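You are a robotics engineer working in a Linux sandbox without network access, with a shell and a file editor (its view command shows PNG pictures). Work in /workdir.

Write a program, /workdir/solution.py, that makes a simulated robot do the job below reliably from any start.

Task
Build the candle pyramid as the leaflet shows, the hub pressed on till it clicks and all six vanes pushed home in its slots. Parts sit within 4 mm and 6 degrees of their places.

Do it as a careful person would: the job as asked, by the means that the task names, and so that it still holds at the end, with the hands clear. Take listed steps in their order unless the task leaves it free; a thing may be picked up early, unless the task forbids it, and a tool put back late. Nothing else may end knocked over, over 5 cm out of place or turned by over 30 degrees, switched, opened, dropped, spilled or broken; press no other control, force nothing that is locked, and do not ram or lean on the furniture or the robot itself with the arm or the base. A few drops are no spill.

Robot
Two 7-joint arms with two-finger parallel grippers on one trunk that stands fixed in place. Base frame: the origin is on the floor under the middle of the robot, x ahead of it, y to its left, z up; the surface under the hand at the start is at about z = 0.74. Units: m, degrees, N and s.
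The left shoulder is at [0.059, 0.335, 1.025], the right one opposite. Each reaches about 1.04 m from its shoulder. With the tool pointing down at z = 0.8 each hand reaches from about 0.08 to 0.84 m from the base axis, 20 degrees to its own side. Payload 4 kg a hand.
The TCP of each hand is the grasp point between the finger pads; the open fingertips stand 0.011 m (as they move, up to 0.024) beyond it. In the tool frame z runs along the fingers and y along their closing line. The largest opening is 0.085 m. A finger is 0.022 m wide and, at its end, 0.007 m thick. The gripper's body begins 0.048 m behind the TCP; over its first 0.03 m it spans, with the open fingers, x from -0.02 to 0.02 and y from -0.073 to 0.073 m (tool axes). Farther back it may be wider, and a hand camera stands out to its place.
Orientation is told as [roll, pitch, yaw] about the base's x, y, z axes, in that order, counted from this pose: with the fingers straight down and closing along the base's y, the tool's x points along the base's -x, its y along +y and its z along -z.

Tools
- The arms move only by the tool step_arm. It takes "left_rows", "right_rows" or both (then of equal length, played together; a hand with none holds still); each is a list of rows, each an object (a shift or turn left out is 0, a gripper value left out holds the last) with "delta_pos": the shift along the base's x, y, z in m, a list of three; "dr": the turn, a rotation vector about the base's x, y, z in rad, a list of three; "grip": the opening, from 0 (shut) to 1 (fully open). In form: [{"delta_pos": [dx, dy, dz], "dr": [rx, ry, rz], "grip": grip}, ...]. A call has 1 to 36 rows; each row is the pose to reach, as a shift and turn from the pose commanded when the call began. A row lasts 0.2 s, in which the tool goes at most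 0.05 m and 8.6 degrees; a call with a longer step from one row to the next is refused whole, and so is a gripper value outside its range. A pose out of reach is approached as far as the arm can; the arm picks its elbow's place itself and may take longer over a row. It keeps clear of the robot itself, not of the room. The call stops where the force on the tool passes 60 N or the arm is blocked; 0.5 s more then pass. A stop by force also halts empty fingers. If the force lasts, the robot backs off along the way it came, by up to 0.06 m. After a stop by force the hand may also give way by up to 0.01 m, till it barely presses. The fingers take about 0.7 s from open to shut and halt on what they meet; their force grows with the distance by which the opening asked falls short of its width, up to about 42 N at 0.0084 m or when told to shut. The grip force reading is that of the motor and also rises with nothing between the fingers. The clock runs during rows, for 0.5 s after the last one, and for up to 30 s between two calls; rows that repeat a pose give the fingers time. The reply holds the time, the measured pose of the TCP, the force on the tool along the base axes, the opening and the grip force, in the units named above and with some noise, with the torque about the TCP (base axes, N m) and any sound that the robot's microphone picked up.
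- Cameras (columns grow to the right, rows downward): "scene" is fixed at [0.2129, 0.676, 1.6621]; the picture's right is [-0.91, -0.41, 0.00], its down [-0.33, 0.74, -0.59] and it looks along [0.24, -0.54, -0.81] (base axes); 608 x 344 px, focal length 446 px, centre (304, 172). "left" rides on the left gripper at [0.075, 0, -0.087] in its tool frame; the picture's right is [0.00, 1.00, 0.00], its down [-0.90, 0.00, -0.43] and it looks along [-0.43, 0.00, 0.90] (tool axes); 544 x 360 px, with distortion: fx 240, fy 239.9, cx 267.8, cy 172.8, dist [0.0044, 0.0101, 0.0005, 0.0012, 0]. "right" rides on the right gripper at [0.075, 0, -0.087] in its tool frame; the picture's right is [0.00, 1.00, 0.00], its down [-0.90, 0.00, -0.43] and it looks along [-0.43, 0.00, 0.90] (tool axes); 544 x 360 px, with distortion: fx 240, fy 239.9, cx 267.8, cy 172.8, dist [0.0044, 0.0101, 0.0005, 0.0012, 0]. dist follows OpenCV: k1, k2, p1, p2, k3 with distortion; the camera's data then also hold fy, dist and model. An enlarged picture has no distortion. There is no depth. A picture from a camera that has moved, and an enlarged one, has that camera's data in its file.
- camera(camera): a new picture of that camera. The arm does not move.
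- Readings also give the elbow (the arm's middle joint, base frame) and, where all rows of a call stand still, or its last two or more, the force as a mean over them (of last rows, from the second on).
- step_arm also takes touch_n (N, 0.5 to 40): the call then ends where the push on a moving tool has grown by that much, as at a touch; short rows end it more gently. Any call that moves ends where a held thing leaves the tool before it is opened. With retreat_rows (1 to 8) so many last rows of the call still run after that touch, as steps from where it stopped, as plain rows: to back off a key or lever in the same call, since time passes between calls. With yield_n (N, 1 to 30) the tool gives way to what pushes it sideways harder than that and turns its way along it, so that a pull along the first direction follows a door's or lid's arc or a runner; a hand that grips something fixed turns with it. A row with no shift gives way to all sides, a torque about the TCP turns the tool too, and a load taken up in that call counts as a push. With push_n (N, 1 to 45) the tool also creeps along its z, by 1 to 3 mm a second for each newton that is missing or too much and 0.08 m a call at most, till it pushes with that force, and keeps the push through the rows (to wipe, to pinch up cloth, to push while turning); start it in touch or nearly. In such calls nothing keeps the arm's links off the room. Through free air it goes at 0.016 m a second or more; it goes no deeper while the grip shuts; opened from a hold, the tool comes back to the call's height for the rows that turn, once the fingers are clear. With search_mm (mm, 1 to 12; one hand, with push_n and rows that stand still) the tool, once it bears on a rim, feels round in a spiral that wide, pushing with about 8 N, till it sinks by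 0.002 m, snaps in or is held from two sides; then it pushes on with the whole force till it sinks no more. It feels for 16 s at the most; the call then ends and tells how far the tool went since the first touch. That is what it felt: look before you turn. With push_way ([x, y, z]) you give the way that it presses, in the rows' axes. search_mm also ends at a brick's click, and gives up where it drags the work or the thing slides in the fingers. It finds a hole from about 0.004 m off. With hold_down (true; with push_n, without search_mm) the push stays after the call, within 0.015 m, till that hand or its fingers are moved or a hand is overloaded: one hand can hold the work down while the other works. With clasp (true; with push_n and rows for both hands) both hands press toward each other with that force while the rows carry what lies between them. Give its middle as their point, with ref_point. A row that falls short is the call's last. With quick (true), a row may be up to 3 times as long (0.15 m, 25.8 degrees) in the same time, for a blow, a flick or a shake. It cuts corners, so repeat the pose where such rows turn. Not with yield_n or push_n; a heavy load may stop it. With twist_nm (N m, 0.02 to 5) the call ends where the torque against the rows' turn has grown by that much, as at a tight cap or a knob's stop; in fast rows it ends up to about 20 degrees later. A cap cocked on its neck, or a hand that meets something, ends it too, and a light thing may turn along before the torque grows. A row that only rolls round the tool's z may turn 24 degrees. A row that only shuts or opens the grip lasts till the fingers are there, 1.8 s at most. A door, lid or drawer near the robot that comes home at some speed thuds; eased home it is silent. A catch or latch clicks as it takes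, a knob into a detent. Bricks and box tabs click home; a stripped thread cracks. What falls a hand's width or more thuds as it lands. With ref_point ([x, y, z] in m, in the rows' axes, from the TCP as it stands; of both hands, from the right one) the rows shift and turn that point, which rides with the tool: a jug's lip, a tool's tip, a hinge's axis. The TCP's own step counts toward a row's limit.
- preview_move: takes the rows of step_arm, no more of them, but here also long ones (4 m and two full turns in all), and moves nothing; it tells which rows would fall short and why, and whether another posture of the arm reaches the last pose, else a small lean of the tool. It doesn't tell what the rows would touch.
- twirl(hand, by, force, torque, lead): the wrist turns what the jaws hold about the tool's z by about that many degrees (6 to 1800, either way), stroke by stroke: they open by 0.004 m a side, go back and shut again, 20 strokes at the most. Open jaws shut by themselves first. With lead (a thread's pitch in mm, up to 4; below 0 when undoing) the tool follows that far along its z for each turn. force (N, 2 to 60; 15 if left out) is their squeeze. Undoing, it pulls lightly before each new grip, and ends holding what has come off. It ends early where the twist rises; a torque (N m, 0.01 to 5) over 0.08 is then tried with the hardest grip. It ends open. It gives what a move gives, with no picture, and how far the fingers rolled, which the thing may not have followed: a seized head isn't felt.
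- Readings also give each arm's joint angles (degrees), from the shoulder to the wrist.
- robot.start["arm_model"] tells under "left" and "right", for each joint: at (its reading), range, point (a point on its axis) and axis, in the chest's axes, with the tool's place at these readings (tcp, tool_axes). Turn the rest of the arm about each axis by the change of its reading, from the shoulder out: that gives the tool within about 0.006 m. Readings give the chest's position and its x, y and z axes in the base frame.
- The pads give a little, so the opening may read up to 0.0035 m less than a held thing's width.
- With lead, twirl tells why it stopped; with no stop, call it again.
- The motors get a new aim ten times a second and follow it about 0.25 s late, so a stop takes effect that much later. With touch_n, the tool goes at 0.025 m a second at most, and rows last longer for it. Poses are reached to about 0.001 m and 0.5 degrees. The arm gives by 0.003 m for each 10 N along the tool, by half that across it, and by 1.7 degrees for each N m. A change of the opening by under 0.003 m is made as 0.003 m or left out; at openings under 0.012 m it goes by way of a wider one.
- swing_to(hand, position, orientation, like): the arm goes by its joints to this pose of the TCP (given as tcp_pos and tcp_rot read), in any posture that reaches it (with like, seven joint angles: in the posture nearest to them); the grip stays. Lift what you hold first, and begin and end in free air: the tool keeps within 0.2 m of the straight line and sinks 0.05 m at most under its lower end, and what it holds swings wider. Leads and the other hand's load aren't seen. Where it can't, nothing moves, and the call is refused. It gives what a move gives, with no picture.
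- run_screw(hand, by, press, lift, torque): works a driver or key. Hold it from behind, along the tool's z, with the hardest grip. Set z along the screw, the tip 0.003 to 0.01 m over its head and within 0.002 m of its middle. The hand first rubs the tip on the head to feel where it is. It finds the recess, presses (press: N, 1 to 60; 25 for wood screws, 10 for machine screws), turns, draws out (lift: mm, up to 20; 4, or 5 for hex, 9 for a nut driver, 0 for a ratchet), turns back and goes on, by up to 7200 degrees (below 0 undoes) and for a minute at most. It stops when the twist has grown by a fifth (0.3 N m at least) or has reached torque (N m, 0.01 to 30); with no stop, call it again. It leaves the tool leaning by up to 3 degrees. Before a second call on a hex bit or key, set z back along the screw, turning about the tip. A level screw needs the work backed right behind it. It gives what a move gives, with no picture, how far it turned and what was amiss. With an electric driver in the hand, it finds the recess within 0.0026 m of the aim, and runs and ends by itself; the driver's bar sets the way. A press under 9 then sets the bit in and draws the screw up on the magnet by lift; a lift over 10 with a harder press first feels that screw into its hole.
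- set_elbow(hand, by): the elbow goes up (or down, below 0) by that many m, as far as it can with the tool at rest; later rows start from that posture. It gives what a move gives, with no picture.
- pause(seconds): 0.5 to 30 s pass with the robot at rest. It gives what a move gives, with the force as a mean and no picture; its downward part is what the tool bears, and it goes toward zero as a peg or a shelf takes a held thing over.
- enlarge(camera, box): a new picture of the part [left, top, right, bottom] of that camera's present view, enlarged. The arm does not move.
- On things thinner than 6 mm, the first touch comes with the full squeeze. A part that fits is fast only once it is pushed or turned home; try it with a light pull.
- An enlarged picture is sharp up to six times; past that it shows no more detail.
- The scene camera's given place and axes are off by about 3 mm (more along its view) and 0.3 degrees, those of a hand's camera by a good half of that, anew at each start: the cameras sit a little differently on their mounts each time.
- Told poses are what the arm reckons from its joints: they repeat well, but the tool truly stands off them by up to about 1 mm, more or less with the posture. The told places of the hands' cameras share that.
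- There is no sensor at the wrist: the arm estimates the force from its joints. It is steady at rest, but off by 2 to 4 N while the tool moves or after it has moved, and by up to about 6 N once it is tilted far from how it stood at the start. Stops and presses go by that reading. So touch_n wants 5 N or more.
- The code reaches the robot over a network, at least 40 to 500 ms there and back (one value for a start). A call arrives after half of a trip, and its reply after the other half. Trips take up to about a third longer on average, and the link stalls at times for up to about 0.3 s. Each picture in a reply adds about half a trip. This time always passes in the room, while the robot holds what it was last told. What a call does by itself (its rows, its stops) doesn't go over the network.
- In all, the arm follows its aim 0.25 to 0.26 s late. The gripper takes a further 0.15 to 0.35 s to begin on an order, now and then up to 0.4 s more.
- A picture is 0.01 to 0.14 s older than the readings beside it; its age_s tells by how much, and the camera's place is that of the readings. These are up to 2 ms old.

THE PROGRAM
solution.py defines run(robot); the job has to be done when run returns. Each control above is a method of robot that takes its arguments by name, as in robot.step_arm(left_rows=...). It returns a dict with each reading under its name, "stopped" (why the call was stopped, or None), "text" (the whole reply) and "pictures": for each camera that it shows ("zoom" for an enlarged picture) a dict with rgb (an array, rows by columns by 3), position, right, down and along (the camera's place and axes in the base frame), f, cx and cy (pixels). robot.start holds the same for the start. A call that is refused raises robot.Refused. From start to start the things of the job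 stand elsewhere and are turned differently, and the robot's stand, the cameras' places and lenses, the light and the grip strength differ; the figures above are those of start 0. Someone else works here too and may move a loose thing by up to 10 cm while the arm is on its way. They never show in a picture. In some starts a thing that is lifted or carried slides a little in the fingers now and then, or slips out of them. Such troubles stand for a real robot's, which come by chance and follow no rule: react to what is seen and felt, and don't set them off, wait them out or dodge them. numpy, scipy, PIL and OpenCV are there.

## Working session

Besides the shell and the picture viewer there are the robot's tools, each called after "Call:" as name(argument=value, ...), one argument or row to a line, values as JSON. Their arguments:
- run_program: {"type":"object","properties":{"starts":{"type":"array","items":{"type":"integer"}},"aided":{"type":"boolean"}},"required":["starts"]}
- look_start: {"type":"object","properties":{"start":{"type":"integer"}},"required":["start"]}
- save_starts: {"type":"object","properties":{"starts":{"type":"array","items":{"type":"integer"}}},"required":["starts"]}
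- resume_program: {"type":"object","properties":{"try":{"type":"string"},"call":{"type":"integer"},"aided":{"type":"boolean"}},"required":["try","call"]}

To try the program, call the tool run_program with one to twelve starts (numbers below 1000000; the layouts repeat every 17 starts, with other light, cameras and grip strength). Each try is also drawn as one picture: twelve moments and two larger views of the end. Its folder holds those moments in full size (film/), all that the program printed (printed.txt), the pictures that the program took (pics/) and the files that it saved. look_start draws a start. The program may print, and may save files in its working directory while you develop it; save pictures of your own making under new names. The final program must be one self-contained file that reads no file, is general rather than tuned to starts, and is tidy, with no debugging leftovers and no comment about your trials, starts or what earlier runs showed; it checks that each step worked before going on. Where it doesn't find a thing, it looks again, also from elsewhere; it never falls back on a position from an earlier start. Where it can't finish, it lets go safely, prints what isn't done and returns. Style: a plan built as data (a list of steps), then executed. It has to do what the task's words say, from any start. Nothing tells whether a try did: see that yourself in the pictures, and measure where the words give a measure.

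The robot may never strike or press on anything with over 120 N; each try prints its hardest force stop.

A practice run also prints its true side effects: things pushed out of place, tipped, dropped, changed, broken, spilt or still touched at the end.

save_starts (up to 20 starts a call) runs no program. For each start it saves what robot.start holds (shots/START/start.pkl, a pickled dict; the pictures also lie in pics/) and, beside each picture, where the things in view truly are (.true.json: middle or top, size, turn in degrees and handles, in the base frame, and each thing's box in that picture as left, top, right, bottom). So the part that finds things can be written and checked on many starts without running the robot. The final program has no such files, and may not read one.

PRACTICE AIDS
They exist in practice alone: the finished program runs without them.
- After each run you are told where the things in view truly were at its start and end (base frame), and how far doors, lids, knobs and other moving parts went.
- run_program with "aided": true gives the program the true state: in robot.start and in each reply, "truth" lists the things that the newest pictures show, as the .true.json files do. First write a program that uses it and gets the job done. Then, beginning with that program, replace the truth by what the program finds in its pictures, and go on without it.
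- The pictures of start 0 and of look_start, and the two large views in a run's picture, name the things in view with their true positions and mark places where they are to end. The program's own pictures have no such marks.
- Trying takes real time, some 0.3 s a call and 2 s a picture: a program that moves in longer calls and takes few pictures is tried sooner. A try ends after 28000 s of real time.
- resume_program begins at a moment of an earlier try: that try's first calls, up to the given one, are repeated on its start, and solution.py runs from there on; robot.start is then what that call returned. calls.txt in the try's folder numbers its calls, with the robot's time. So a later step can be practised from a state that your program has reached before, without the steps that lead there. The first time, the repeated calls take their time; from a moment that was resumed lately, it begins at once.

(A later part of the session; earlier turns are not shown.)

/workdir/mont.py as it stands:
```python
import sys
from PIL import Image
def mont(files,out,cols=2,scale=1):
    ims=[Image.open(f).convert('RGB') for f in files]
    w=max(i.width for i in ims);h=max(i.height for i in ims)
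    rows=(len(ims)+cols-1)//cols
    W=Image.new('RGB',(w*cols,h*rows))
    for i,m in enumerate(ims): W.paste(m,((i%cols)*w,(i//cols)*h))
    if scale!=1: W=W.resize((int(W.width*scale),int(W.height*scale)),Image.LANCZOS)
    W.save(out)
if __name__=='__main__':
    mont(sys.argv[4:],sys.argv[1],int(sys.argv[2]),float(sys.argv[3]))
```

```bash
cd /workdir && cat src/s3_fit.py src/s4_search.py
```

```text
# ---------------------------------------------------------------- measuring by edges

MOUNTING = [1.5, 1.5, 2.5], [0.2, 0.2, 0.2]


class Thing:
    """Something on the table: its kind, its pose and whether it has been built in."""

    def __init__(self, kind, pose, shape=None):
        self.kind, self.pose, self.shape = kind, pose, shape or SHAPES[kind]
        self.built = False

    def middle(self):
        return carry(self.pose, self.shape.middle)


class View:
    """An enlarged picture together with the camera that took it and the hand that carried that."""

    def __init__(self, picture, side, correction, tool, opening):
        axes = np.column_stack([picture[name] for name in ("right", "down", "along")])
        self.told = shift(*picture["position"])
        self.told[:3, :3] = Rotation.from_matrix(axes).as_matrix()
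        self.camera = self.told @ correction
        self.f, self.centre = picture["f"], np.array([picture["cx"], picture["cy"]]) - 0.5
        self.rgb = np.asarray(picture["rgb"], np.uint8)
        self.size = np.array(self.rgb.shape[1::-1])
        self.side, self.tool, self.hand = side, tool, Thing("hand", tool, hand_shape(opening))

    def project(self, points):
        """The pixels and the depths of points of the base frame."""
        local = (points - self.camera[:3, 3]) @ self.camera[:3, :3]
        depth = np.maximum(local[..., 2], 1e-3)
        return self.centre + self.f * local[..., :2] / depth[..., None], depth

    def rays(self, pixels):
        flat = (np.asarray(pixels, float) - self.centre) / self.f
        return np.concatenate([flat, np.ones_like(flat[..., :1])], axis=-1) @ self.camera[:3, :3].T

    def on_level(self, pixels, z):
        rays = self.rays(pixels)
        return self.camera[:3, 3] + rays * ((z - self.camera[2, 3]) / np.minimum(rays[..., 2:], -1e-3))

    def contains(self, pixels, border=0):
        return np.all((pixels >= border) & (pixels <= self.size - 1 - border), axis=-1)

    def hidden(self, points, things):
        """Which of the points lie behind the hand or behind one of the things."""
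        eye, hidden = self.camera[:3, 3], np.zeros(len(points), bool)
        sight = unit(points - eye)
        for thing in [self.hand, *things]:
            offset = thing.middle() - eye
            near = ~hidden & (offset @ offset - (sight @ offset) ** 2 < thing.shape.reach ** 2)
            if near.any():
                back = inverse(thing.pose)
                lifted = points[near] - sight[near] * 0.002
                hidden[near] = thing.shape.hides(carry(back, lifted), carry(back, eye), 4e-4 if thing is self.hand else 0)
        return hidden


def sample(image, pixels):
    flat = pixels.reshape(-1, pixels.shape[-2], 2).astype(np.float32)
    values = cv2.remap(image, flat, None, cv2.INTER_LINEAR, borderMode=cv2.BORDER_REPLICATE)
    return values.reshape(pixels.shape[:-1] + image.shape[2:])


class Scan:
    """The edge strengths that a view shows across the edges of a shape, within some reach of them."""

    STEPS = 16

    def __init__(self, view, shape, pose, others, reach):
        eye = carry(inverse(pose), view.camera[:3, 3])
        pixel = length(eye - shape.middle) / view.f
        local, tangents, _ = shape.edges(eye, max(5 * pixel, shape.reach / 45))
        points, tangents = carry(pose, local), tangents @ pose[:3, :3].T
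        pixels, depth = view.project(points)
        along = view.project(points + 1e-4 * tangents)[0] - pixels
        keep = view.contains(pixels, 3) & (np.linalg.norm(along, axis=1) * depth / view.f > 2e-5)
        keep[keep] = ~view.hidden(points[keep], others)
        self.points, self.pixels, depth, along = points[keep], pixels[keep], depth[keep], unit(along[keep])
        self.across = along[:, ::-1] * [-1, 1]
        flat = (self.pixels - view.centre) / view.f
        self.normals = np.c_[self.across, -np.sum(self.across * flat, axis=1)] @ view.camera[:3, :3].T
        stride = np.maximum(reach / self.STEPS * view.f / depth, 0.4)
        self.step = stride * depth / view.f
        self.strength = np.zeros((len(depth), 2 * self.STEPS + 1), np.float32)
        if len(depth):
            blur = max(0.8, 0.6 * float(np.median(stride)))
            image = cv2.GaussianBlur(np.log(view.rgb.astype(np.float32) + 25), (0, 0), blur)
            offsets = np.arange(-self.STEPS, self.STEPS + 1) * stride[:, None]
            line = self.pixels[:, None] + offsets[..., None] * self.across[:, None]
            half = (blur * self.across)[:, None]
            change = sum(sample(image, line + k * along[:, None] + half) - sample(image, line + k * along[:, None] - half)
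                         for k in (-2, 0, 2)) / 3
            grey = change.mean(axis=2, keepdims=True)
            self.strength = np.sqrt(grey[..., 0] ** 2 + 4 * np.mean((change - grey) ** 2, axis=2))
            self.strength *= view.contains(line, 1)

    def peaks(self):
        """For each step of each line the offset of the edge that is there, and its worth from 0 to 1."""
        before, here, after = self.strength[:, :-2], self.strength[:, 1:-1], self.strength[:, 2:]
        fine = 0.5 * (before - after) / np.minimum(before - 2 * here + after, -1e-9)
        offsets = (np.arange(1 - self.STEPS, self.STEPS) + np.clip(fine, -0.5, 0.5)) * self.step[:, None]
        worth = np.maximum(here - 0.025, 0)
        return offsets, np.where((here >= before) & (here > after), worth / (worth + 0.08), 0)


class Match:
    """The result of a fit: the pose, the share of its edges that were seen, and how sure it is."""

    def __init__(self, pose, quality, count, covariance):
        self.pose, self.quality, self.count, self.covariance = pose, quality, count, covariance


def freedom(shifts, turns, frame=np.eye(4)):
    """How a pose may err: by shifts (mm) along and turns (degrees) about the axes of a frame.

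    The columns are the twists about the base's origin for one standard deviation of each.
    """
    axes, origin = frame[:3, :3], frame[:3, 3]
    sliding = np.r_[axes * np.array(shifts) * MM, np.zeros((3, 3))]
    turning = np.r_[np.cross(origin, axes.T).T, axes] * np.radians(turns)
    return np.c_[sliding, turning]


def twisted(pose, twist, centre):
    """The pose after a twist about the base's origin, carried out about a point near the thing."""
    return shift(*(centre + twist[:3] + np.cross(twist[3:], centre))) @ spin(twist[3:]) @ shift(*-centre) @ pose


def best_guess(scans, slopes, rng):
    """The errors, in standard deviations, that put the most edges of a model on edges of the pictures."""
    offsets, worth = (np.concatenate(part) for part in zip(*(scan.peaks() for scan in scans)))
    step = np.concatenate([scan.step for scan in scans])
    chosen = rng.permutation(len(step))[:260]
    offsets, worth, step, slopes = offsets[chosen], worth[chosen], step[chosen], slopes[chosen]
    grid = np.arange(-4 * Scan.STEPS, 4 * Scan.STEPS + 1) / 2
    apart = (grid[None, :, None] - (offsets / step[:, None])[:, None]).astype(np.float32) ** 2
    rows, tries = np.arange(len(step)), rng.normal(size=(900, slopes.shape[1])) * 1.3
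    for width in (2.5, 1.8, 1.3, 1.0, 0.7):
        table = np.max(worth[:, None].astype(np.float32) * np.exp(-apart / (2 * width ** 2)), axis=2)
        index = np.clip(np.rint(2 * (tries @ slopes.T) / step + 4 * Scan.STEPS), 0, len(grid) - 1).astype(int)
        score = table[rows, index].mean(axis=1) - 0.002 * np.sum(tries ** 2, axis=1)
        elite = tries[np.argsort(-score)[:40]]
        spread = elite[rng.integers(40, size=600)] - elite[rng.integers(40, size=600)]
        tries = np.r_[elite, elite[rng.integers(12, size=600)] + 0.5 * spread]
    return elite[0]


def edge_equations(scans, slopes, error, width):
    """The distance from each model edge to its likeliest picture edge, with a weight."""
    offsets, worth = (np.concatenate(part) for part in zip(*(scan.peaks() for scan in scans)))
    step = np.concatenate([scan.step for scan in scans])
    width = np.maximum(width, 1.5 * step)
    misses = offsets - (slopes @ error)[:, None]
    likely = worth / (1 + (misses / width[:, None]) ** 2) ** 2
    rows, best = np.arange(len(step)), likely.argmax(axis=1)
    return misses[rows, best], likely[rows, best], width


def fit(shape, pose, views, loose, others=(), reach=0.005):
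    """Fits the edges of a shape to the views, starting at a pose that may err as `loose` says."""
    rng, total, centre = np.random.default_rng(0), np.zeros(loose.shape[1]), carry(pose, shape.middle)
    start, prior = pose, np.eye(loose.shape[1])
    reaches = [reach] * (reach > 0.0035) + [min(reach, 0.003), 0.0012]
    for stage, span in enumerate(reaches):
        scans = [Scan(view, shape, pose, others, span) for view in views]
        points, normals = (np.concatenate([getattr(scan, name) for scan in scans]) for name in ("points", "normals"))
        if len(points) < 15:
            return Match(start, 0.0, len(points), loose @ loose.T)
        slopes = np.c_[normals, np.cross(points, normals)] @ loose
        error = best_guess(scans, slopes, rng) if stage == 0 and span > 0.0015 else np.zeros_like(total)
        for width in span * np.array([0.25, 0.25, 0.18, 0.18, 0.14, 0.14]):
            misses, weights, widths = edge_equations(scans, slopes, error, width)
            trust = weights / widths ** 2 * min(1.0, 60 / len(points))
            information = slopes.T @ (slopes * trust[:, None]) + prior
            error += np.linalg.solve(information, slopes.T @ (trust * misses) - (total + error))
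        total += error
        pose = twisted(start, loose @ total, centre)
    return Match(pose, float(np.mean(np.minimum(weights / 0.5, 1))), len(points), loose @ np.linalg.inv(information) @ loose.T)


def mounting_errors(base, views):
    """The base's pose and each camera's error on its mount, from views of the base per hand."""
    errors = {side: np.eye(4) for side in views}
    for reach in (0.007, 0.003):
        information, pull = np.eye(6 + 6 * len(views)), np.zeros(6 + 6 * len(views))
        standing = freedom([5, 5, 1], [0.1, 0.1, 2], base)
        for k, side in enumerate(views):
            own = slice(6 + 6 * k, 12 + 6 * k)
            so_far = np.concatenate(between(np.eye(4), errors[side]))
            pull[own] = -so_far / np.diag(freedom(*MOUNTING))
            for view in views[side]:
                view.camera = view.told @ errors[side]
                match = fit(SHAPES["base"], base, [view], freedom([2.5] * 3, [0.6, 0.6, 1], base), reach=reach)
                if match.quality > 0.3:
                    by, rotation = between(base, match.pose)
                    slopes = np.zeros((6, len(pull)))
                    slopes[:, :6] = standing
                    slopes[:, own] = -freedom(*MOUNTING, view.camera)
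                    posture = freedom([0.3] * 3, [0.03] * 3, view.camera)
                    trust = slopes.T @ np.linalg.inv(match.covariance + posture @ posture.T)
                    information += trust @ slopes
                    pull += trust @ np.r_[by - np.cross(rotation, base[:3, 3]), rotation]
        solution = np.linalg.solve(information, pull).reshape(-1, 6)
        base = twisted(base, standing @ solution[0], base[:3, 3])
        for side, error in zip(views, solution[1:]):
            errors[side] = errors[side] @ moved(np.eye(4), *np.split(freedom(*MOUNTING) @ error, 2))
    for side in views:
        for view in views[side]:
            view.camera = view.told @ errors[side]
    return base, errors


# ---------------------------------------------------------------- finding by colour

# Mean and spread of hue (from yellow toward red), chroma and log brightness, once the table is a standard green.
TABLE_GREEN = np.array([125.0, 145.0, 105.0])
COLOURS = {
    "table": ((-23.5, 0.34, 4.95), (4.5, 0.045, 0.28)),
    "wood": ((40.5, 0.44, 4.55), (4.5, 0.07, 0.36)),
    "paper": ((0.0, 0.05, 5.45), (60.0, 0.06, 0.2)),
    "red": ((79.0, 0.88, 4.3), (4.5, 0.18, 0.4)),
    "wax": ((18.0, 1.0, 5.0), (4.0, 0.22, 0.4)),
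    "brass": ((16.0, 0.75, 5.0), (7.0, 0.35, 0.45)),
    "beech": ((27.0, 0.55, 5.0), (4.0, 0.16, 0.37)),
    "maple": ((24.0, 0.48, 5.1), (4.0, 0.12, 0.35)),
    "veneer": ((17.0, 0.28, 5.15), (5.5, 0.16, 0.4)),
    "straw": ((14.0, 0.8, 5.2), (3.5, 0.13, 0.3)),
    "leaf": ((-24.0, 0.87, 5.0), (6.0, 0.14, 0.35)),
    "fir": ((-42.0, 0.62, 4.55), (4.0, 0.13, 0.3)),
}


def white_balance(views):
    """The gains that turn the table in these views into the standard green."""
    pixels = np.concatenate([view.rgb[::4, ::4].reshape(-1, 3) for view in views]).astype(float)
    green = (pixels[:, 1] ** 2 > 1.25 * pixels[:, 0] * pixels[:, 2]) & (pixels[:, 1] > np.maximum(pixels[:, 0], 60))
    return TABLE_GREEN / np.median(pixels[green], axis=0) if green.sum() > 100 else np.ones(3)


def covered(view, things):
    """The pixels that the hand and the things take up, apart from the dark wood that parts lie on."""
    mask = np.zeros(view.rgb.shape[:2], np.uint8)
    for thing in [view.hand, *things]:
        for solid in thing.shape.solids:
            pixels, depth = view.project(carry(thing.pose, solid.corners))
            if solid.colour != "wood" and (depth > 0.01).sum() > 2:
                cv2.fillConvexPoly(mask, cv2.convexHull(np.rint(pixels[depth > 0.01]).astype(np.int32)), 1)
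    return cv2.dilate(mask, np.ones((5, 5), np.uint8)) > 0


def evidence(view, gains, colours, things):
    """Per colour a map from -1 (something else) over 0 (hidden, or a known thing) to 1, framed by zeros."""
    logs = np.log(cv2.GaussianBlur(view.rgb, (0, 0), 0.7).astype(np.float32) * gains.astype(np.float32) + 10)
    redness, yellowness = logs[..., 0] - logs[..., 1], logs[..., 1] - logs[..., 2]
    features = np.degrees(np.arctan2(redness, yellowness)), np.hypot(redness, yellowness), logs[..., 1]

    def likelihood(colour):
        return sum(-0.5 * ((feature - mean) / spread) ** 2 - float(np.log(spread))
                   for feature, mean, spread in zip(features, *COLOURS[colour]))

    ground = {name: likelihood(name) for name in ("table", "wood")}
    seen, maps = ~covered(view, things), []
    for colour in colours:
        rival = np.max([value for name, value in ground.items() if name != colour], axis=0).clip(-4.0)
        maps.append(np.pad(np.clip((likelihood(colour) - rival) / 2, -1, 1) * seen, 1))
    return np.maximum(maps, np.max(maps, axis=0).clip(None, 0)).astype(np.float32)


class Pattern:
    """The coloured surface of one or more shapes, as a few weighted points."""

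    def __init__(self, members, rng):
        found = [(shape.surface(min(0.008, shape.reach / 14)), pose) for shape, pose in members]
        points = np.concatenate([carry(pose, part[0]) for part, pose in found])
        normals = np.concatenate([part[1] @ pose[:3, :3].T for part, pose in found])
        colours = np.concatenate([part[2] for part, _ in found])
        self.colours = [name for name in COLOURS if np.sum(colours == name) > 12]
        groups = [rng.permutation(np.flatnonzero(colours == name))[:200 // len(self.colours)] for name in self.colours]
        chosen = np.concatenate(groups)
        self.points, self.normals = points[chosen].astype(np.float32), normals[chosen].astype(np.float32)
        self.colour = np.repeat(np.arange(len(groups)), [len(group) for group in groups])

    def scores(self, poses, views, maps, every=1):
        """For each pose how much of the views bears it out, above all in its weakest colour."""
        points, normals, colour = self.points[::every], self.normals[::every], self.colour[::every]
        weights, total = np.eye(len(self.colours), dtype=np.float32)[colour], 0.0
        for view, table in zip(views, maps):
            seen = (inverse(view.camera) @ poses).astype(np.float32)
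            place = [seen[:, k, :3] @ points.T + seen[:, k, 3:] for k in range(3)]
            depth = np.maximum(place[2], 0.05)
            area = -sum(place[k] * (seen[:, k, :3] @ normals.T) for k in range(3)) / depth ** 3
            u, v = (np.clip(flat / depth * float(view.f) + float(centre) + 1.5, 0, size + 1).astype(np.int32)
                    for flat, centre, size in zip(place, view.centre, view.size))
            total = total + (table[colour, v, u] * area.clip(0)) @ weights * (view.camera[2, 3] - TABLE) ** 2
        total = total / weights.sum(axis=0)
        return 2 * (total.min(axis=1) + total.mean(axis=1))


def spins(vectors):
    poses = np.tile(np.eye(4), (len(vectors), 1, 1))
    poses[:, :3, :3] = Rotation.from_rotvec(vectors).as_matrix()
    return poses


def search(kind, views, gains, known):
    """Poses at which the colours of the views suggest a thing of this kind, with their scores, best first."""
    rng, shape, loose = np.random.default_rng(len(views)), SHAPES[kind], kind in RESTS
    pattern = Pattern([(shape, np.eye(4))] + [(SHAPES[name], pose) for name, pose in KEPT.get(kind, ())], rng)
    maps = [evidence(view, gains[view.side], pattern.colours, known) for view in views]

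    def settled(poses, lift):
        lowest = (poses[:, 2, :3] @ shape.corners.T).min(axis=1) + poses[:, 2, 3]
        poses[:, 2, 3] += TABLE + np.clip(lift(lowest - TABLE), 0, (TRAY_TOP - TABLE + MM) * loose) - lowest
        return poses

    # Each guess puts a point of the pattern on the ray of a pixel that has its colour.
    guesses = []
    for view, table in zip(views, maps):
        for colour in range(len(pattern.colours)):
            pixels = np.argwhere(table[colour] > 0.5)[:, ::-1] - 1
            count = min(len(pixels), 5000 // len(views) // len(pattern.colours))
            if count:
                tilts, yaws, rolls = np.radians(rng.choice(RESTS.get(kind, (0,)), count)), *rng.uniform(0, 7, (2, count))
                poses = spins(yaws[:, None] * UP) @ spins(tilts[:, None] * [0, 1, 0]) @ spins(rolls[:, None] * UP)
                poses = settled(poses, lambda height: rng.choice([0, TRAY_TOP - TABLE], len(height)))
                anchors = pattern.points[rng.choice(np.flatnonzero(pattern.colour == colour), count)]
                anchors = (poses[:, :3, :3] @ anchors[..., None])[..., 0] + poses[:, :3, 3]
                poses[:, :3, 3] += view.on_level(pixels[rng.choice(len(pixels), count)], anchors[:, 2:]) - anchors
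                guesses.append(poses[on_table(poses[:, :3, 3])])
    if not sum(len(poses) for poses in guesses):
        return []
    poses = np.concatenate(guesses)
    poses = poses[np.argsort(-pattern.scores(poses, views, maps, every=4))[:32]]

    # Each of the best guesses then climbs by itself.
    for size in np.geomspace(1.0, 0.08, 16):
        draws = rng.normal(size=(len(poses), 10, 6)) * size * (np.arange(10) > 0)[:, None]
        draws = (draws * (rng.random(draws.shape) < 0.6)).reshape(-1, 6)
        children = np.repeat(poses, 10, axis=0)
        middles = children[:, :3, :3] @ shape.middle + children[:, :3, 3]
        children = spins(draws[:, 3:] * [0.2 * loose, 0.2 * loose, 0.35]) @ children
        children[:, :3, 3] = middles - children[:, :3, :3] @ shape.middle + draws[:, :3] * min(0.25 * shape.reach, 0.03)
        children = settled(children, lambda height: height)
        scores = (pattern.scores(children, views, maps) * on_table(middles)).reshape(-1, 10)
        poses, scores = children[10 * np.arange(len(poses)) + scores.argmax(axis=1)], scores.max(axis=1)
        if size < 0.4:
            order = np.argsort(-scores)[:16]
            poses, scores = poses[order], scores[order]
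    return [(pose, score) for pose, score in zip(poses, scores) if score > max(0.3, 0.7 * scores[0])]


def on_table(points):
    return (points[..., 0] > 0.2) & (points[..., 0] < 0.92) & (np.abs(points[..., 1]) < 0.69)


def standing(pose, shape, level):
    """The pose raised or lowered till its lowest point is at that level."""
    return moved(pose, UP * (level - carry(pose, shape.corners)[:, 2].min()))


def fit_turned(kind, pose, views, loose, others, reach):
    """The best fit among the turns about its own axis that tell the thing's sockets or slots apart."""
    shape, (period, count) = SHAPES[kind], TURNS.get(kind, (360, 1))
    match = fit(shape, pose, views, loose(pose), others, reach)
    tries = [match.pose @ turn("z", period * k / count) for k in range(1, count)]
    fits = [fit(shape, pose, views, loose(pose), others, 0.003) for pose in tries]
    return max([match] + fits, key=lambda match: match.quality)


def identify(kind, guesses, views, others):
    """The best edge fit of a loose part near the guessed poses, in any of the ways it can rest."""
    shape = SHAPES[kind]

    def loose(pose):
        return freedom([2.5] * 3, [5] * 3, pose @ shift(*shape.middle))

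    tries = []
    for pose in guesses:
        if all(angle(pose[:3, 2], other[:3, 2]) > 8 or length(pose[:3, 3] - other[:3, 3]) > 0.005 for other in tries):
            tries.append(pose)
    tries, middle = tries[:5], carry(guesses[0], shape.middle)
    if shape.reach < 0.05:
        for tilt in RESTS[kind]:
            for yaw in range(0, 360, 24 if tilt else 360):
                pose = turn("z", yaw) @ turn("y", tilt)
                poses = [standing(moved(pose, middle - carry(pose, shape.middle)), shape, level)
                         for level in (TABLE, TRAY_TOP)]
                tries.append(min(poses, key=lambda pose: abs(carry(pose, shape.middle)[2] - middle[2])))
    best = max((fit(shape, pose, views, loose(pose), others, 0.006) for pose in tries), key=lambda match: match.quality)
    return fit_turned(kind, best.pose, views, loose, others, 0.005)
```

```bash
cd /workdir && cat dev/lib.py dev/t6.py dev/refine.py dev/base.py dev/kin0.py
```

```text
import glob,pickle,json,sys,time,os
sys.path.insert(0,'/workdir/dev')
_src=''.join(open(f).read() for f in sorted(glob.glob('/workdir/src/s*.py')))
open('/tmp/core_src.py','w').write(_src)
exec(compile(_src,'/tmp/core_src.py','exec'))
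from meas import load,save,ortho
np.set_printoptions(precision=4,suppress=True,linewidth=170)
def pview(pic,opening=0.085,corr=np.eye(4)):
    v=View(pic,None,corr,np.eye(4),opening); v.tool=v.told@inverse(CAMERA); v.hand.pose=v.tool; return v
def draw(view,items,others=(),scale=1):
    im=cv2.resize(view.rgb,None,fx=scale,fy=scale,interpolation=cv2.INTER_CUBIC)
    for it in items:
        shape,pose=it[:2]
        s=Scan(view,shape,pose,[o for o in others if o.pose is not pose],0.0012)
        if not len(s.step): continue
        m,w,wd=edge_equations([s],np.zeros((len(s.step),1)),np.zeros(1),0.00017)
        for p,ok in zip(s.pixels,(w>0.08)&(abs(m)<2*wd)):
            cv2.circle(im,tuple(np.rint(((p+0.5)*scale-0.5)*16).astype(int)),16,(0,255,255) if ok else (255,0,255),-1,cv2.LINE_AA,4)
    return im
def show(T): return f"{T[:3,3]*1000} z={T[:3,2]} yaw={heading(T[:3,0]):.2f}"
def truth(s):
    th={}
    for c in ['scene','left','right']:
        for t in json.load(open(f'/workdir/shots/{s}/pics/000_{c}.true.json'))['things']: th[(t['name'],tuple(t['centre']))]=t
    return list(th.values())
def dataset(s):
    f=f'/tmp/ds{s}.pkl'
    d=pickle.load(open(f'/workdir/runs/008_start{s}/data.pkl','rb')); tr=truth(s%17)
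    b=[t for t in tr if t['name']=='pyramid base'][0]
    V={h:[pview(x[3]) for x in d if x[1]==h and x[0]=='cal'] for h in('left','right')}
    if not os.path.exists(f): pickle.dump(mounting_errors(upright(b['centre'][0],b['centre'][1],TABLE,b['yaw']),V),open(f,'wb'))
    T,E=pickle.load(open(f,'rb'))
    S=[]
    for x in d:
        if x[0]=='survey': v=pview(x[3],corr=E[x[1]]); v.side=x[1]; S.append(v)
    return T,E,S,tr
def vortho(v,T,ur,vr,res,grid=0.01,lab=2):
    c=dict(rgb=v.rgb,position=v.camera[:3,3],right=v.camera[:3,0],down=v.camera[:3,1],along=v.camera[:3,2],f=v.f,cx=v.centre[0]+.5,cy=v.centre[1]+.5)
    return ortho(c,T[:3,3],T[:3,0],T[:3,1],ur,vr,res,grid,lab)
from lib import *
ims=[]
def world(s,verbose=True):
    T,E,S,tr=dataset(s)
    gains={h:white_balance([v for v in S if v.side==h]) for h in E}
    known=[]
    for kind in ('leaflet','post tray','vane tray','base','hub','turntable','tree','skep'):
        t=time.time(); r=search(kind,S,gains,known); t1=time.time()-t
        pose,sc=r[0]
        if kind not in RESTS:
            m=fit(SHAPES[kind],pose,S,freedom([4,4,.5],[.1,.1,2],pose),known,reach=0.012); pose=m.pose
        else: m=identify(kind,[p for p,_ in r],S,known); pose=m.pose
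        th=Thing(kind,pose); known.append(th); th.score=sc
        name={'base':'pyramid base','turntable':'pyramid turntable','tree':'apple tree figure','skep':'skep figure'}.get(kind)
        tt=[x for x in tr if x['name']==name]
        if verbose: print(s,kind,'sc %.2f q %.2f'%(sc,m.quality),np.round(th.middle()*1e3),'yaw %.0f tilt %.0f'%(heading(pose[:3,0]),angle(pose[:3,2],UP)),*([np.round((th.middle()-tt[0]['centre'])*1e3),tt[0]['tilt']] if tt else []),'t %.1f %.1f'%(t1,time.time()-t-t1))
        q=[]
        for k,p in KEPT.get(kind,()):
            p=pose@p; m=fit(SHAPES[k],p,S,freedom([1.5,1.5,1],[1,1,1],p),known,reach=0.003); known.append(Thing(k,m.pose)); q.append(round(m.quality,2))
        if q and verbose: print('   ',q)
    return S,gains,known
if __name__=='__main__':
    for s in map(int,sys.argv[1:]):
        S,gains,known=world(s)
        ims+=[draw(S[k],[(t.shape,t.pose) for t in known],known,scale=1.6) for k in(0,3)]
    save(ims,'/workdir/pics/m.png',2)
"""generic shape-parameter refinement: residual = distance of image edge points to model edges (finite differences by nearest neighbour)"""
from lib import *
from scipy.spatial import cKDTree
def slopes_for(mk,par,names,pose,view,scan,eps=0.05):
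    eye=carry(inverse(pose),view.camera[:3,3]); out=[]
    for sh in mk(par,names,eps):
        P,T,_=sh.edges(eye,0.0002); P=carry(pose,P); T=T@pose[:3,:3].T
        d,i=cKDTree(P).query(scan.points); dv=P[i]-scan.points
        t=T[i]; dv=dv-np.sum(dv*t,1)[:,None]*t
        g=np.sum(dv*scan.normals,1)/eps
        out.append(np.where((np.linalg.norm(dv,axis=1)<4e-3*eps),g,0))
    return np.array(out).T   # m per mm
def refine(make,par,names,sets,iters=4,reach=0.002,prior=1.5,verbose=True):
    """sets: list of dict(pose, views, loose(fn), others)"""
    par=dict(par); start=dict(par)
    for it in range(iters):
        shape=make(par); eps=0.1
        alts=[make({**par,n:par[n]+eps}) for n in names]
        H=np.eye(len(names))/prior**2; g=np.array([start[n]-par[n] for n in names])/prior**2; Q=[]
        for S in sets:
            loose=S['loose'](S['pose'])
            m=fit(shape,S['pose'],S['views'],loose,S.get('others',()),reach=S.get('reach',0.003) if it==0 else 0.002); S['pose']=m.pose; Q.append(m.quality)
            scans=[Scan(v,shape,m.pose,S.get('others',()),reach) for v in S['views']]
            A=np.concatenate([slopes_for(lambda *a:alts,par,names,m.pose,v,s,eps) for v,s in zip(S['views'],scans) if len(s.step)])
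            pts=np.concatenate([s.points for s in scans]); nr=np.concatenate([s.normals for s in scans])
            B=np.c_[nr,np.cross(pts,nr)]@loose
            mi,w,wd=edge_equations(scans,B,np.zeros(B.shape[1]),reach*(0.45 if it<iters/2 else 0.2))
            w=w/wd**2*min(1,200/len(w))
            BB=(B.T*w)@B+np.eye(B.shape[1]); AB=(A.T*w)@B
            H+=(A.T*w)@A-AB@np.linalg.solve(BB,AB.T); g+=A.T@(w*mi)-AB@np.linalg.solve(BB,B.T@(w*mi))
        d=np.linalg.solve(H,g)*1.3
        for n,x in zip(names,d): par[n]+=x
        if verbose: print(it,'q',round(np.mean(Q),3),' '.join(f'{n}={par[n]:.2f}' for n in names),flush=True)
    print('sd',' '.join(f'{n}={x:.2f}' for n,x in zip(names,np.sqrt(np.diag(np.linalg.inv(H))))))
    return par
import numpy as np, cv2, pickle
from scipy.spatial.transform import Rotation as Rot
R0=np.diag([-1.,1,-1])
CAM_P=np.array([0.075,0,-0.087])
a=np.radians(25.5)
CAM_R=np.array([[0,1,0],[-np.cos(a),0,-np.sin(a)],[-np.sin(a),0,np.cos(a)]]).T
def rot(rpy): return Rot.from_euler('xyz',rpy,degrees=True).as_matrix()@R0
def rpy(R): return Rot.from_matrix(R@R0).as_euler('xyz',degrees=True)
class B:
    def __init__(s,robot):
        s.r=robot; s.last=robot.start
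    def pose(s,h): return np.array(s.last[h+'_tcp_pos']),rot(s.last[h+'_tcp_rot'])
    def move(s,h,p,R=None,grip=None,step=0.04,turn=7,**kw):
        p0,Ra=s.pose(h)
        if R is None: R=Ra
        d=np.array(p)-p0; rv=Rot.from_matrix(R@Ra.T).as_rotvec()
        n=int(max(1,np.ceil(np.linalg.norm(d)/step),np.ceil(np.degrees(np.linalg.norm(rv))/turn)))
        rows=[{'delta_pos':(d*(i+1)/n).tolist(),'dr':(rv*(i+1)/n).tolist()} for i in range(n)]
        if grip is not None:
            for r in rows: r['grip']=grip
        s.last=s.r.step_arm(**{h+'_rows':rows},**kw)
        p1,R1=s.pose(h)
        log('move',h,np.round(p,4),np.round(rpy(R),1),'err',np.round((p1-p)*1000,1),round(np.degrees(Rot.from_matrix(R@R1.T).magnitude()),2),s.last['stopped'],s.last[h+'_ft_force'],s.last[h+'_joint angles'])
        return s.last
    def view(s,h,t,dist,az,el):
        az,el=np.radians([az,el])
        al=np.array([np.cos(az)*np.cos(el),np.sin(az)*np.cos(el),-np.sin(el)])
        ri=np.array([-np.sin(az),np.cos(az),0]); dn=np.cross(al,ri)
        C=np.c_[ri,dn,al]; R=C@CAM_R.T
        return s.move(h,np.array(t)-al*dist-R@CAM_P,R)
    def zoom(s,h,t,size,cam=None):
        if cam is None: cam=s.r.camera(camera=h)['pictures'][h]
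        v=np.array(t)-cam['position']; z=v@cam['along']
        u=cam['cx']+cam['f']*(v@cam['right'])/z; w=cam['cy']+cam['f']*(v@cam['down'])/z
        H,W=cam['rgb'].shape[:2]
        hh=size/2*cam['f']/z; hw=hh*W/H
        r=s.r.enlarge(camera=h,box=[int(max(0,u-hw)),int(max(0,w-hh)),int(min(W,u+hw)),int(min(H,w+hh))])
        return r['pictures']['zoom']
def log(*a):
    with open('log.txt','a') as f: print(*a,file=f)
import numpy as np,pickle,re,sys
from scipy.spatial.transform import Rotation as Rot
sys.path.insert(0,'dev')
from base import rot
class Kin:
    def __init__(s,st,h):
        m=st['arm_model'][h]; c=np.array(st['chest position'])
        s.at=np.radians(m['at']); s.pt=np.array(m['point'])+c; s.ax=np.array(m['axis']); s.ax/=np.linalg.norm(s.ax,axis=1)[:,None]
        s.tcp=np.array(m['tcp'])+c; s.R=np.array(m['tool_axes']).T; s.lim=np.radians(m['range'])
    def fk(s,q):
        R=np.eye(3);t=np.zeros(3);P=[];A=[]
        for i in range(7):
            P.append(R@s.pt[i]+t);A.append(R@s.ax[i])
            Q=Rot.from_rotvec(s.ax[i]*(q[i]-s.at[i])).as_matrix()
            t=t+R@(s.pt[i]-Q@s.pt[i]);R=R@Q
        return R@s.tcp+t,R@s.R,np.array(P),np.array(A)
    def track(s,q,p,R,n=20):
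        p0,R0,_,_=s.fk(q); rv=Rot.from_matrix(R@R0.T).as_rotvec()
        for i in range(n+3):
            f=min(1,(i+1)/n); pt=p0+(p-p0)*f; Rt=Rot.from_rotvec(rv*f).as_matrix()@R0
            a,B,P,A=s.fk(q)
            J=np.r_[np.cross(A,a-P).T,A.T]
            e=np.r_[pt-a,Rot.from_matrix(Rt@B.T).as_rotvec()]
            q=q+J.T@np.linalg.solve(J@J.T+1e-5*np.eye(6),e)
        return q
if __name__=='__main__':
    st=pickle.load(open('shots/0/start.pkl','rb'))
    K={h:Kin(st,h) for h in('left','right')}; q={h:K[h].at for h in K}
    for l in list(open('runs/003_start0/printed.txt'))+['R']+list(open('runs/004_start0/printed.txt'))[:40]:
        if l=='R': q={h:K[h].at for h in K}; continue
        if not l.startswith('move'): continue
        h=l.split()[1]; g=re.findall(r'\[([^\]]*)\]',l); f=lambda x:np.array([float(v) for v in x.replace(',',' ').split()])
        p,r,e,j=f(g[0]),f(g[1]),f(g[2]),np.radians(f(g[4]))
        qq=K[h].track(q[h],p,rot(r))
        print(h,r,np.round((K[h].fk(j)[0]-p)*1000-e,1),np.round(np.degrees(qq-j),0))
        q[h]=j
    for s in range(17):
        d=pickle.load(open(f'shots/{s}/start.pkl','rb'))['pictures'];print(s,d['scene']['position'],d['scene']['along'],d['scene']['f'],d['left']['cx'],d['left']['cy'],d['left']['fy'],d['left']['dist'][:2])
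    P=K['left'].pt;print(np.linalg.norm(np.diff(np.r_[P,[K['left'].tcp]],axis=0),axis=1))
```

View /workdir/start0/pics/000_scene.png

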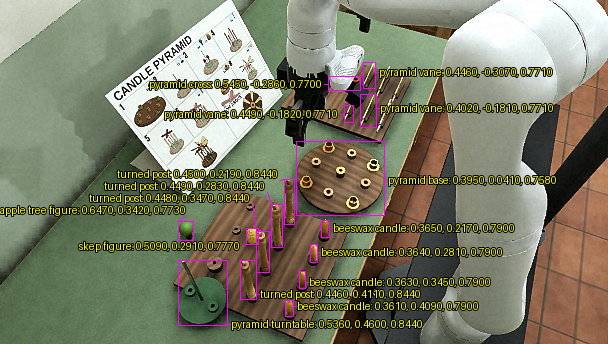

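```bash
cd /workdir && ls runs runs/003_start0/pics runs/004_start0/pics runs/006_start0/pics pics | head -150; cat dev/e5.py; cat shots/0/pics/000_scene.true.json | head -c 3000
```

```text
pics:
m.png
m2.png
sc0.png
sc1.png
sc2.png

runs:
002_start6
003_start0
004_start0
005_start2
005_start3
005_start4
005_start6
005_start7
005_start8
006_start0
007_start1
007_start10
007_start5
007_start9
008_start17
008_start18
008_start19
008_start20
008_start21
008_start22
008_start23
008_start24
008_start25

runs/003_start0/pics:
000_left.json
000_left.png
000_right.json
000_right.png
000_scene.json
000_scene.png
002_left.json
002_left.png
003_zoom.json
003_zoom.png
004_zoom.json
004_zoom.png
005_zoom.json
005_zoom.png
006_zoom.json
006_zoom.png
010_left.json
010_left.png
011_zoom.json
011_zoom.png
013_left.json
013_left.png
014_zoom.json
014_zoom.png
015_zoom.json
015_zoom.png
016_zoom.json
016_zoom.png
020_right.json
020_right.png
021_zoom.json
021_zoom.png
022_zoom.json
022_zoom.png
023_zoom.json
023_zoom.png
024_zoom.json
024_zoom.png
027_right.json
027_right.png
028_zoom.json
028_zoom.png
029_zoom.json
029_zoom.png
031_right.json
031_right.png
032_zoom.json
032_zoom.png

runs/004_start0/pics:
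000_left.json
000_left.png
000_right.json
000_right.png
000_scene.json
000_scene.png
010_left.json
010_left.png
013_right.json
013_right.png
014_zoom.json
014_zoom.png
016_right.json
016_right.png
017_zoom.json
017_zoom.png
019_right.json
019_right.png
020_zoom.json
020_zoom.png
022_right.json
022_right.png
023_zoom.json
023_zoom.png
039_left.json
039_left.png
041_right.json
041_right.png
042_zoom.json
042_zoom.png
059_left.json
059_left.png
061_right.json
061_right.png
062_zoom.json
062_zoom.png
078_left.json
078_left.png
080_right.json
080_right.png
081_zoom.json
081_zoom.png
084_right.json
084_right.png
085_zoom.json
085_zoom.png
087_right.json
087_right.png
088_zoom.json
088_zoom.png
107_right.json
107_right.png
109_left.json
109_left.png
110_zoom.json
110_zoom.png
125_right.json
125_right.png
127_left.json
127_left.png
128_zoom.json
128_zoom.png

runs/006_start0/pics:
000_left.json
000_left.png
000_right.json
def run(robot):
    b=B(robot); out=[]
    T=[t for t in robot.start['truth'] if t['name']=='pyramid base']
    base=np.array(T[0]['centre']) if T else np.array([0.45,0,0.758])
    def shot(h,tag,box=(0,0,544,360)):
        r=robot.enlarge(camera=h,box=list(box)); out.append((tag,h,{k:v for k,v in b.last.items() if k not in('pictures','text')},r['pictures']['zoom'],r.get('truth')))
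    def cam(h,p,yaw,pitch):
        R=rot([0,pitch,yaw]); b.move(h,np.array(p)-R@CAM_P,R,step=0.049,turn=8.4)
    def view(h,t,d,yaw,pitch,sz):
        R=rot([0,pitch,yaw]); al=R@CAM_R[:,2]; up=R@CAM_R[:,1]
        b.move(h,np.array(t)-(al-0.3*up)*d-R@CAM_P,R,step=0.049,turn=8.4)
        shot(h,'cal',(272-123,172-72-82,272+123,172-72+82))
    for h,sg in(('right',-1),('left',1)):
        for x,y,yaw,pitch in ((0.33,0.22,0,5),(0.56,0.25,30,10),(0.48,0.52,90,10)):
            cam(h,(x,sg*y,1.22),sg*yaw,pitch); shot(h,'survey')
    for h,sg in(('left',1),('right',-1)):
        cam(h,(0.48,sg*0.2,1.22),sg*90,10); shot(h,'survey')
        for yaw,pitch in((90,35),(0,0),(120,0),(240,0)):
            view(h,base,0.36,sg*yaw,pitch,0.2)
        cam(h,(0.48,sg*0.52,1.22),sg*90,10)
    if abs(base[0]-0.395)<0.002 and abs(base[1]-0.041)<0.002:
        b.move('left',[0.45,0.15,1.08],rot([0,0,0]))
        cam('right',(0.45,-0.3,1.28),-90,80)
        for yaw,g in((0,1),(0,0.2),(90,1),(90,0.55),(90,0.2),(90,0.04),(180,0.2),(270,0.2)):
            b.move('left',[0.45,0.15,1.08],rot([0,0,yaw]),grip=g); b.last=robot.pause(seconds=1.5)
            shot('right','hand',(90,0,454,240)); shot('left','own')
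    pickle.dump(out,open('data.pkl','wb'))
{"time_s": 0.0, "things": [{"name": "pyramid base", "centre": [0.395, 0.041, 0.758], "size": [0.22, 0.22, 0.036], "yaw": -4.0, "tilt": 0, "foot_top_z": [0.74, 0.776], "box": [296, 141, 384, 215]}, {"name": "pyramid turntable", "centre": [0.536, 0.46, 0.844], "size": [0.1, 0.1, 0.208], "yaw": 172.0, "tilt": 0, "foot_top_z": [0.74, 0.948], "box": [178, 260, 227, 325]}, {"name": "skep figure", "centre": [0.509, 0.291, 0.777], "size": [0.03, 0.03, 0.044], "yaw": -65.0, "tilt": 0, "foot_top_z": [0.755, 0.799], "box": [246, 228, 258, 244]}, {"name": "apple tree figure", "centre": [0.647, 0.342, 0.773], "size": [0.032, 0.032, 0.065], "yaw": -171.0, "tilt": 0, "foot_top_z": [0.74, 0.805], "box": [178, 221, 193, 240]}, {"name": "turned post", "centre": [0.446, 0.411, 0.844], "size": [0.017, 0.017, 0.176], "yaw": -89.0, "tilt": 0, "foot_top_z": [0.756, 0.932], "box": [240, 260, 256, 299]}, {"name": "beeswax candle", "centre": [0.361, 0.409, 0.79], "size": [0.014, 0.014, 0.07], "yaw": -89.0, "tilt": 0, "foot_top_z": [0.755, 0.825], "box": [285, 300, 293, 316]}, {"name": "turned post", "centre": [0.448, 0.347, 0.844], "size": [0.017, 0.017, 0.176], "yaw": -89.0, "tilt": 0, "foot_top_z": [0.756, 0.932], "box": [256, 231, 269, 272]}, {"name": "beeswax candle", "centre": [0.363, 0.345, 0.79], "size": [0.014, 0.014, 0.07], "yaw": -89.0, "tilt": 0, "foot_top_z": [0.755, 0.825], "box": [299, 271, 305, 288]}, {"name": "turned post", "centre": [0.449, 0.283, 0.844], "size": [0.017, 0.017, 0.176], "yaw": -89.0, "tilt": 0, "foot_top_z": [0.756, 0.932], "box": [271, 204, 282, 247]}, {"name": "beeswax candle", "centre": [0.364, 0.281, 0.79], "size": [0.014, 0.014, 0.07], "yaw": -89.0, "tilt": 0, "foot_top_z": [0.755, 0.825], "box": [310, 244, 317, 262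]}, {"name": "turned post", "centre": [0.45, 0.219, 0.844], "size": [0.017, 0.017, 0.176], "yaw": -89.0, "tilt": 0, "foot_top_z": [0.756, 0.932], "box": [284, 179, 294, 224]}, {"name": "beeswax candle", "centre": [0.365, 0.217, 0.79], "size": [0.014, 0.014, 0.07], "yaw": -89.0, "tilt": 0, "foot_top_z": [0.755, 0.825], "box": [321, 220, 329, 237]}, {"name": "pyramid cross", "centre": [0.545, -0.286, 0.77], "size": [0.159, 0.159, 0.011], "yaw": -91.0, "tilt": 0, "foot_top_z": [0.765, 0.776], "box": [328, 76, 360, 90]}, {"name": "pyramid vane", "centre": [0.449, -0.182, 0.771], "size": [0.107, 0.048, 0.003], "yaw": -91.0, "tilt": 90, "foot_top_z": [0.739, 0.804], "box": [344, 105, 353, 122]}, {"name": "pyramid vane", "centre": [0.446, -0.307, 0.771], "size": [0.107, 0.048, 0.003], "yaw": -91.0, "tilt": 90, "foot_top_z": [0.739, 0.804], "box": [363, 62, 375, 88]}, {"name": "pyramid vane", "centre": [0.402, -0.181, 0.771], "size": [0.107, 0.048, 0.003], "yaw": -91.0, "tilt": 90, "foot_top_z": [0.739, 0.804], "box": [360, 94, 376, 127]}]}
```

```bash
cd /workdir && python3 mont.py pics/m.png 3 1 runs/003_start0/pics/0{03,04,05,06,21,22,23,24,28}_zoom.png && python3 mont.py pics/m2.png 3 1 runs/004_start0/pics/0{14,17,20,23,42,81,85}_zoom.png runs/004_start0/pics/{110,128}_zoom.png; ls runs/006_start0/pics
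```

```text
000_left.json
000_left.png
000_right.json
000_right.png
000_scene.json
000_scene.png
005_right.json
005_right.png
006_zoom.json
006_zoom.png
007_zoom.json
007_zoom.png
008_zoom.json
008_zoom.png
009_zoom.json
009_zoom.png
012_right.json
012_right.png
013_zoom.json
013_zoom.png
014_zoom.json
014_zoom.png
015_zoom.json
015_zoom.png
029_right.json
029_right.png
031_zoom.json
031_zoom.png
032_zoom.json
032_zoom.png
034_right.json
034_right.png
035_zoom.json
035_zoom.png
057_right.json
057_right.png
058_zoom.json
058_zoom.png
072_right.json
072_right.png
073_zoom.json
073_zoom.png
076_right.json
076_right.png
077_zoom.json
077_zoom.png
089_left.json
089_left.png
090_zoom.json
090_zoom.png
091_zoom.json
091_zoom.png
093_left.json
093_left.png
094_zoom.json
094_zoom.png
112_left.json
112_left.png
113_zoom.json
113_zoom.png
114_zoom.json
114_zoom.png
130_right.json
130_right.png
132_left.json
132_left.png
134_zoom.json
134_zoom.png
135_zoom.json
135_zoom.png
136_zoom.json
136_zoom.png
```

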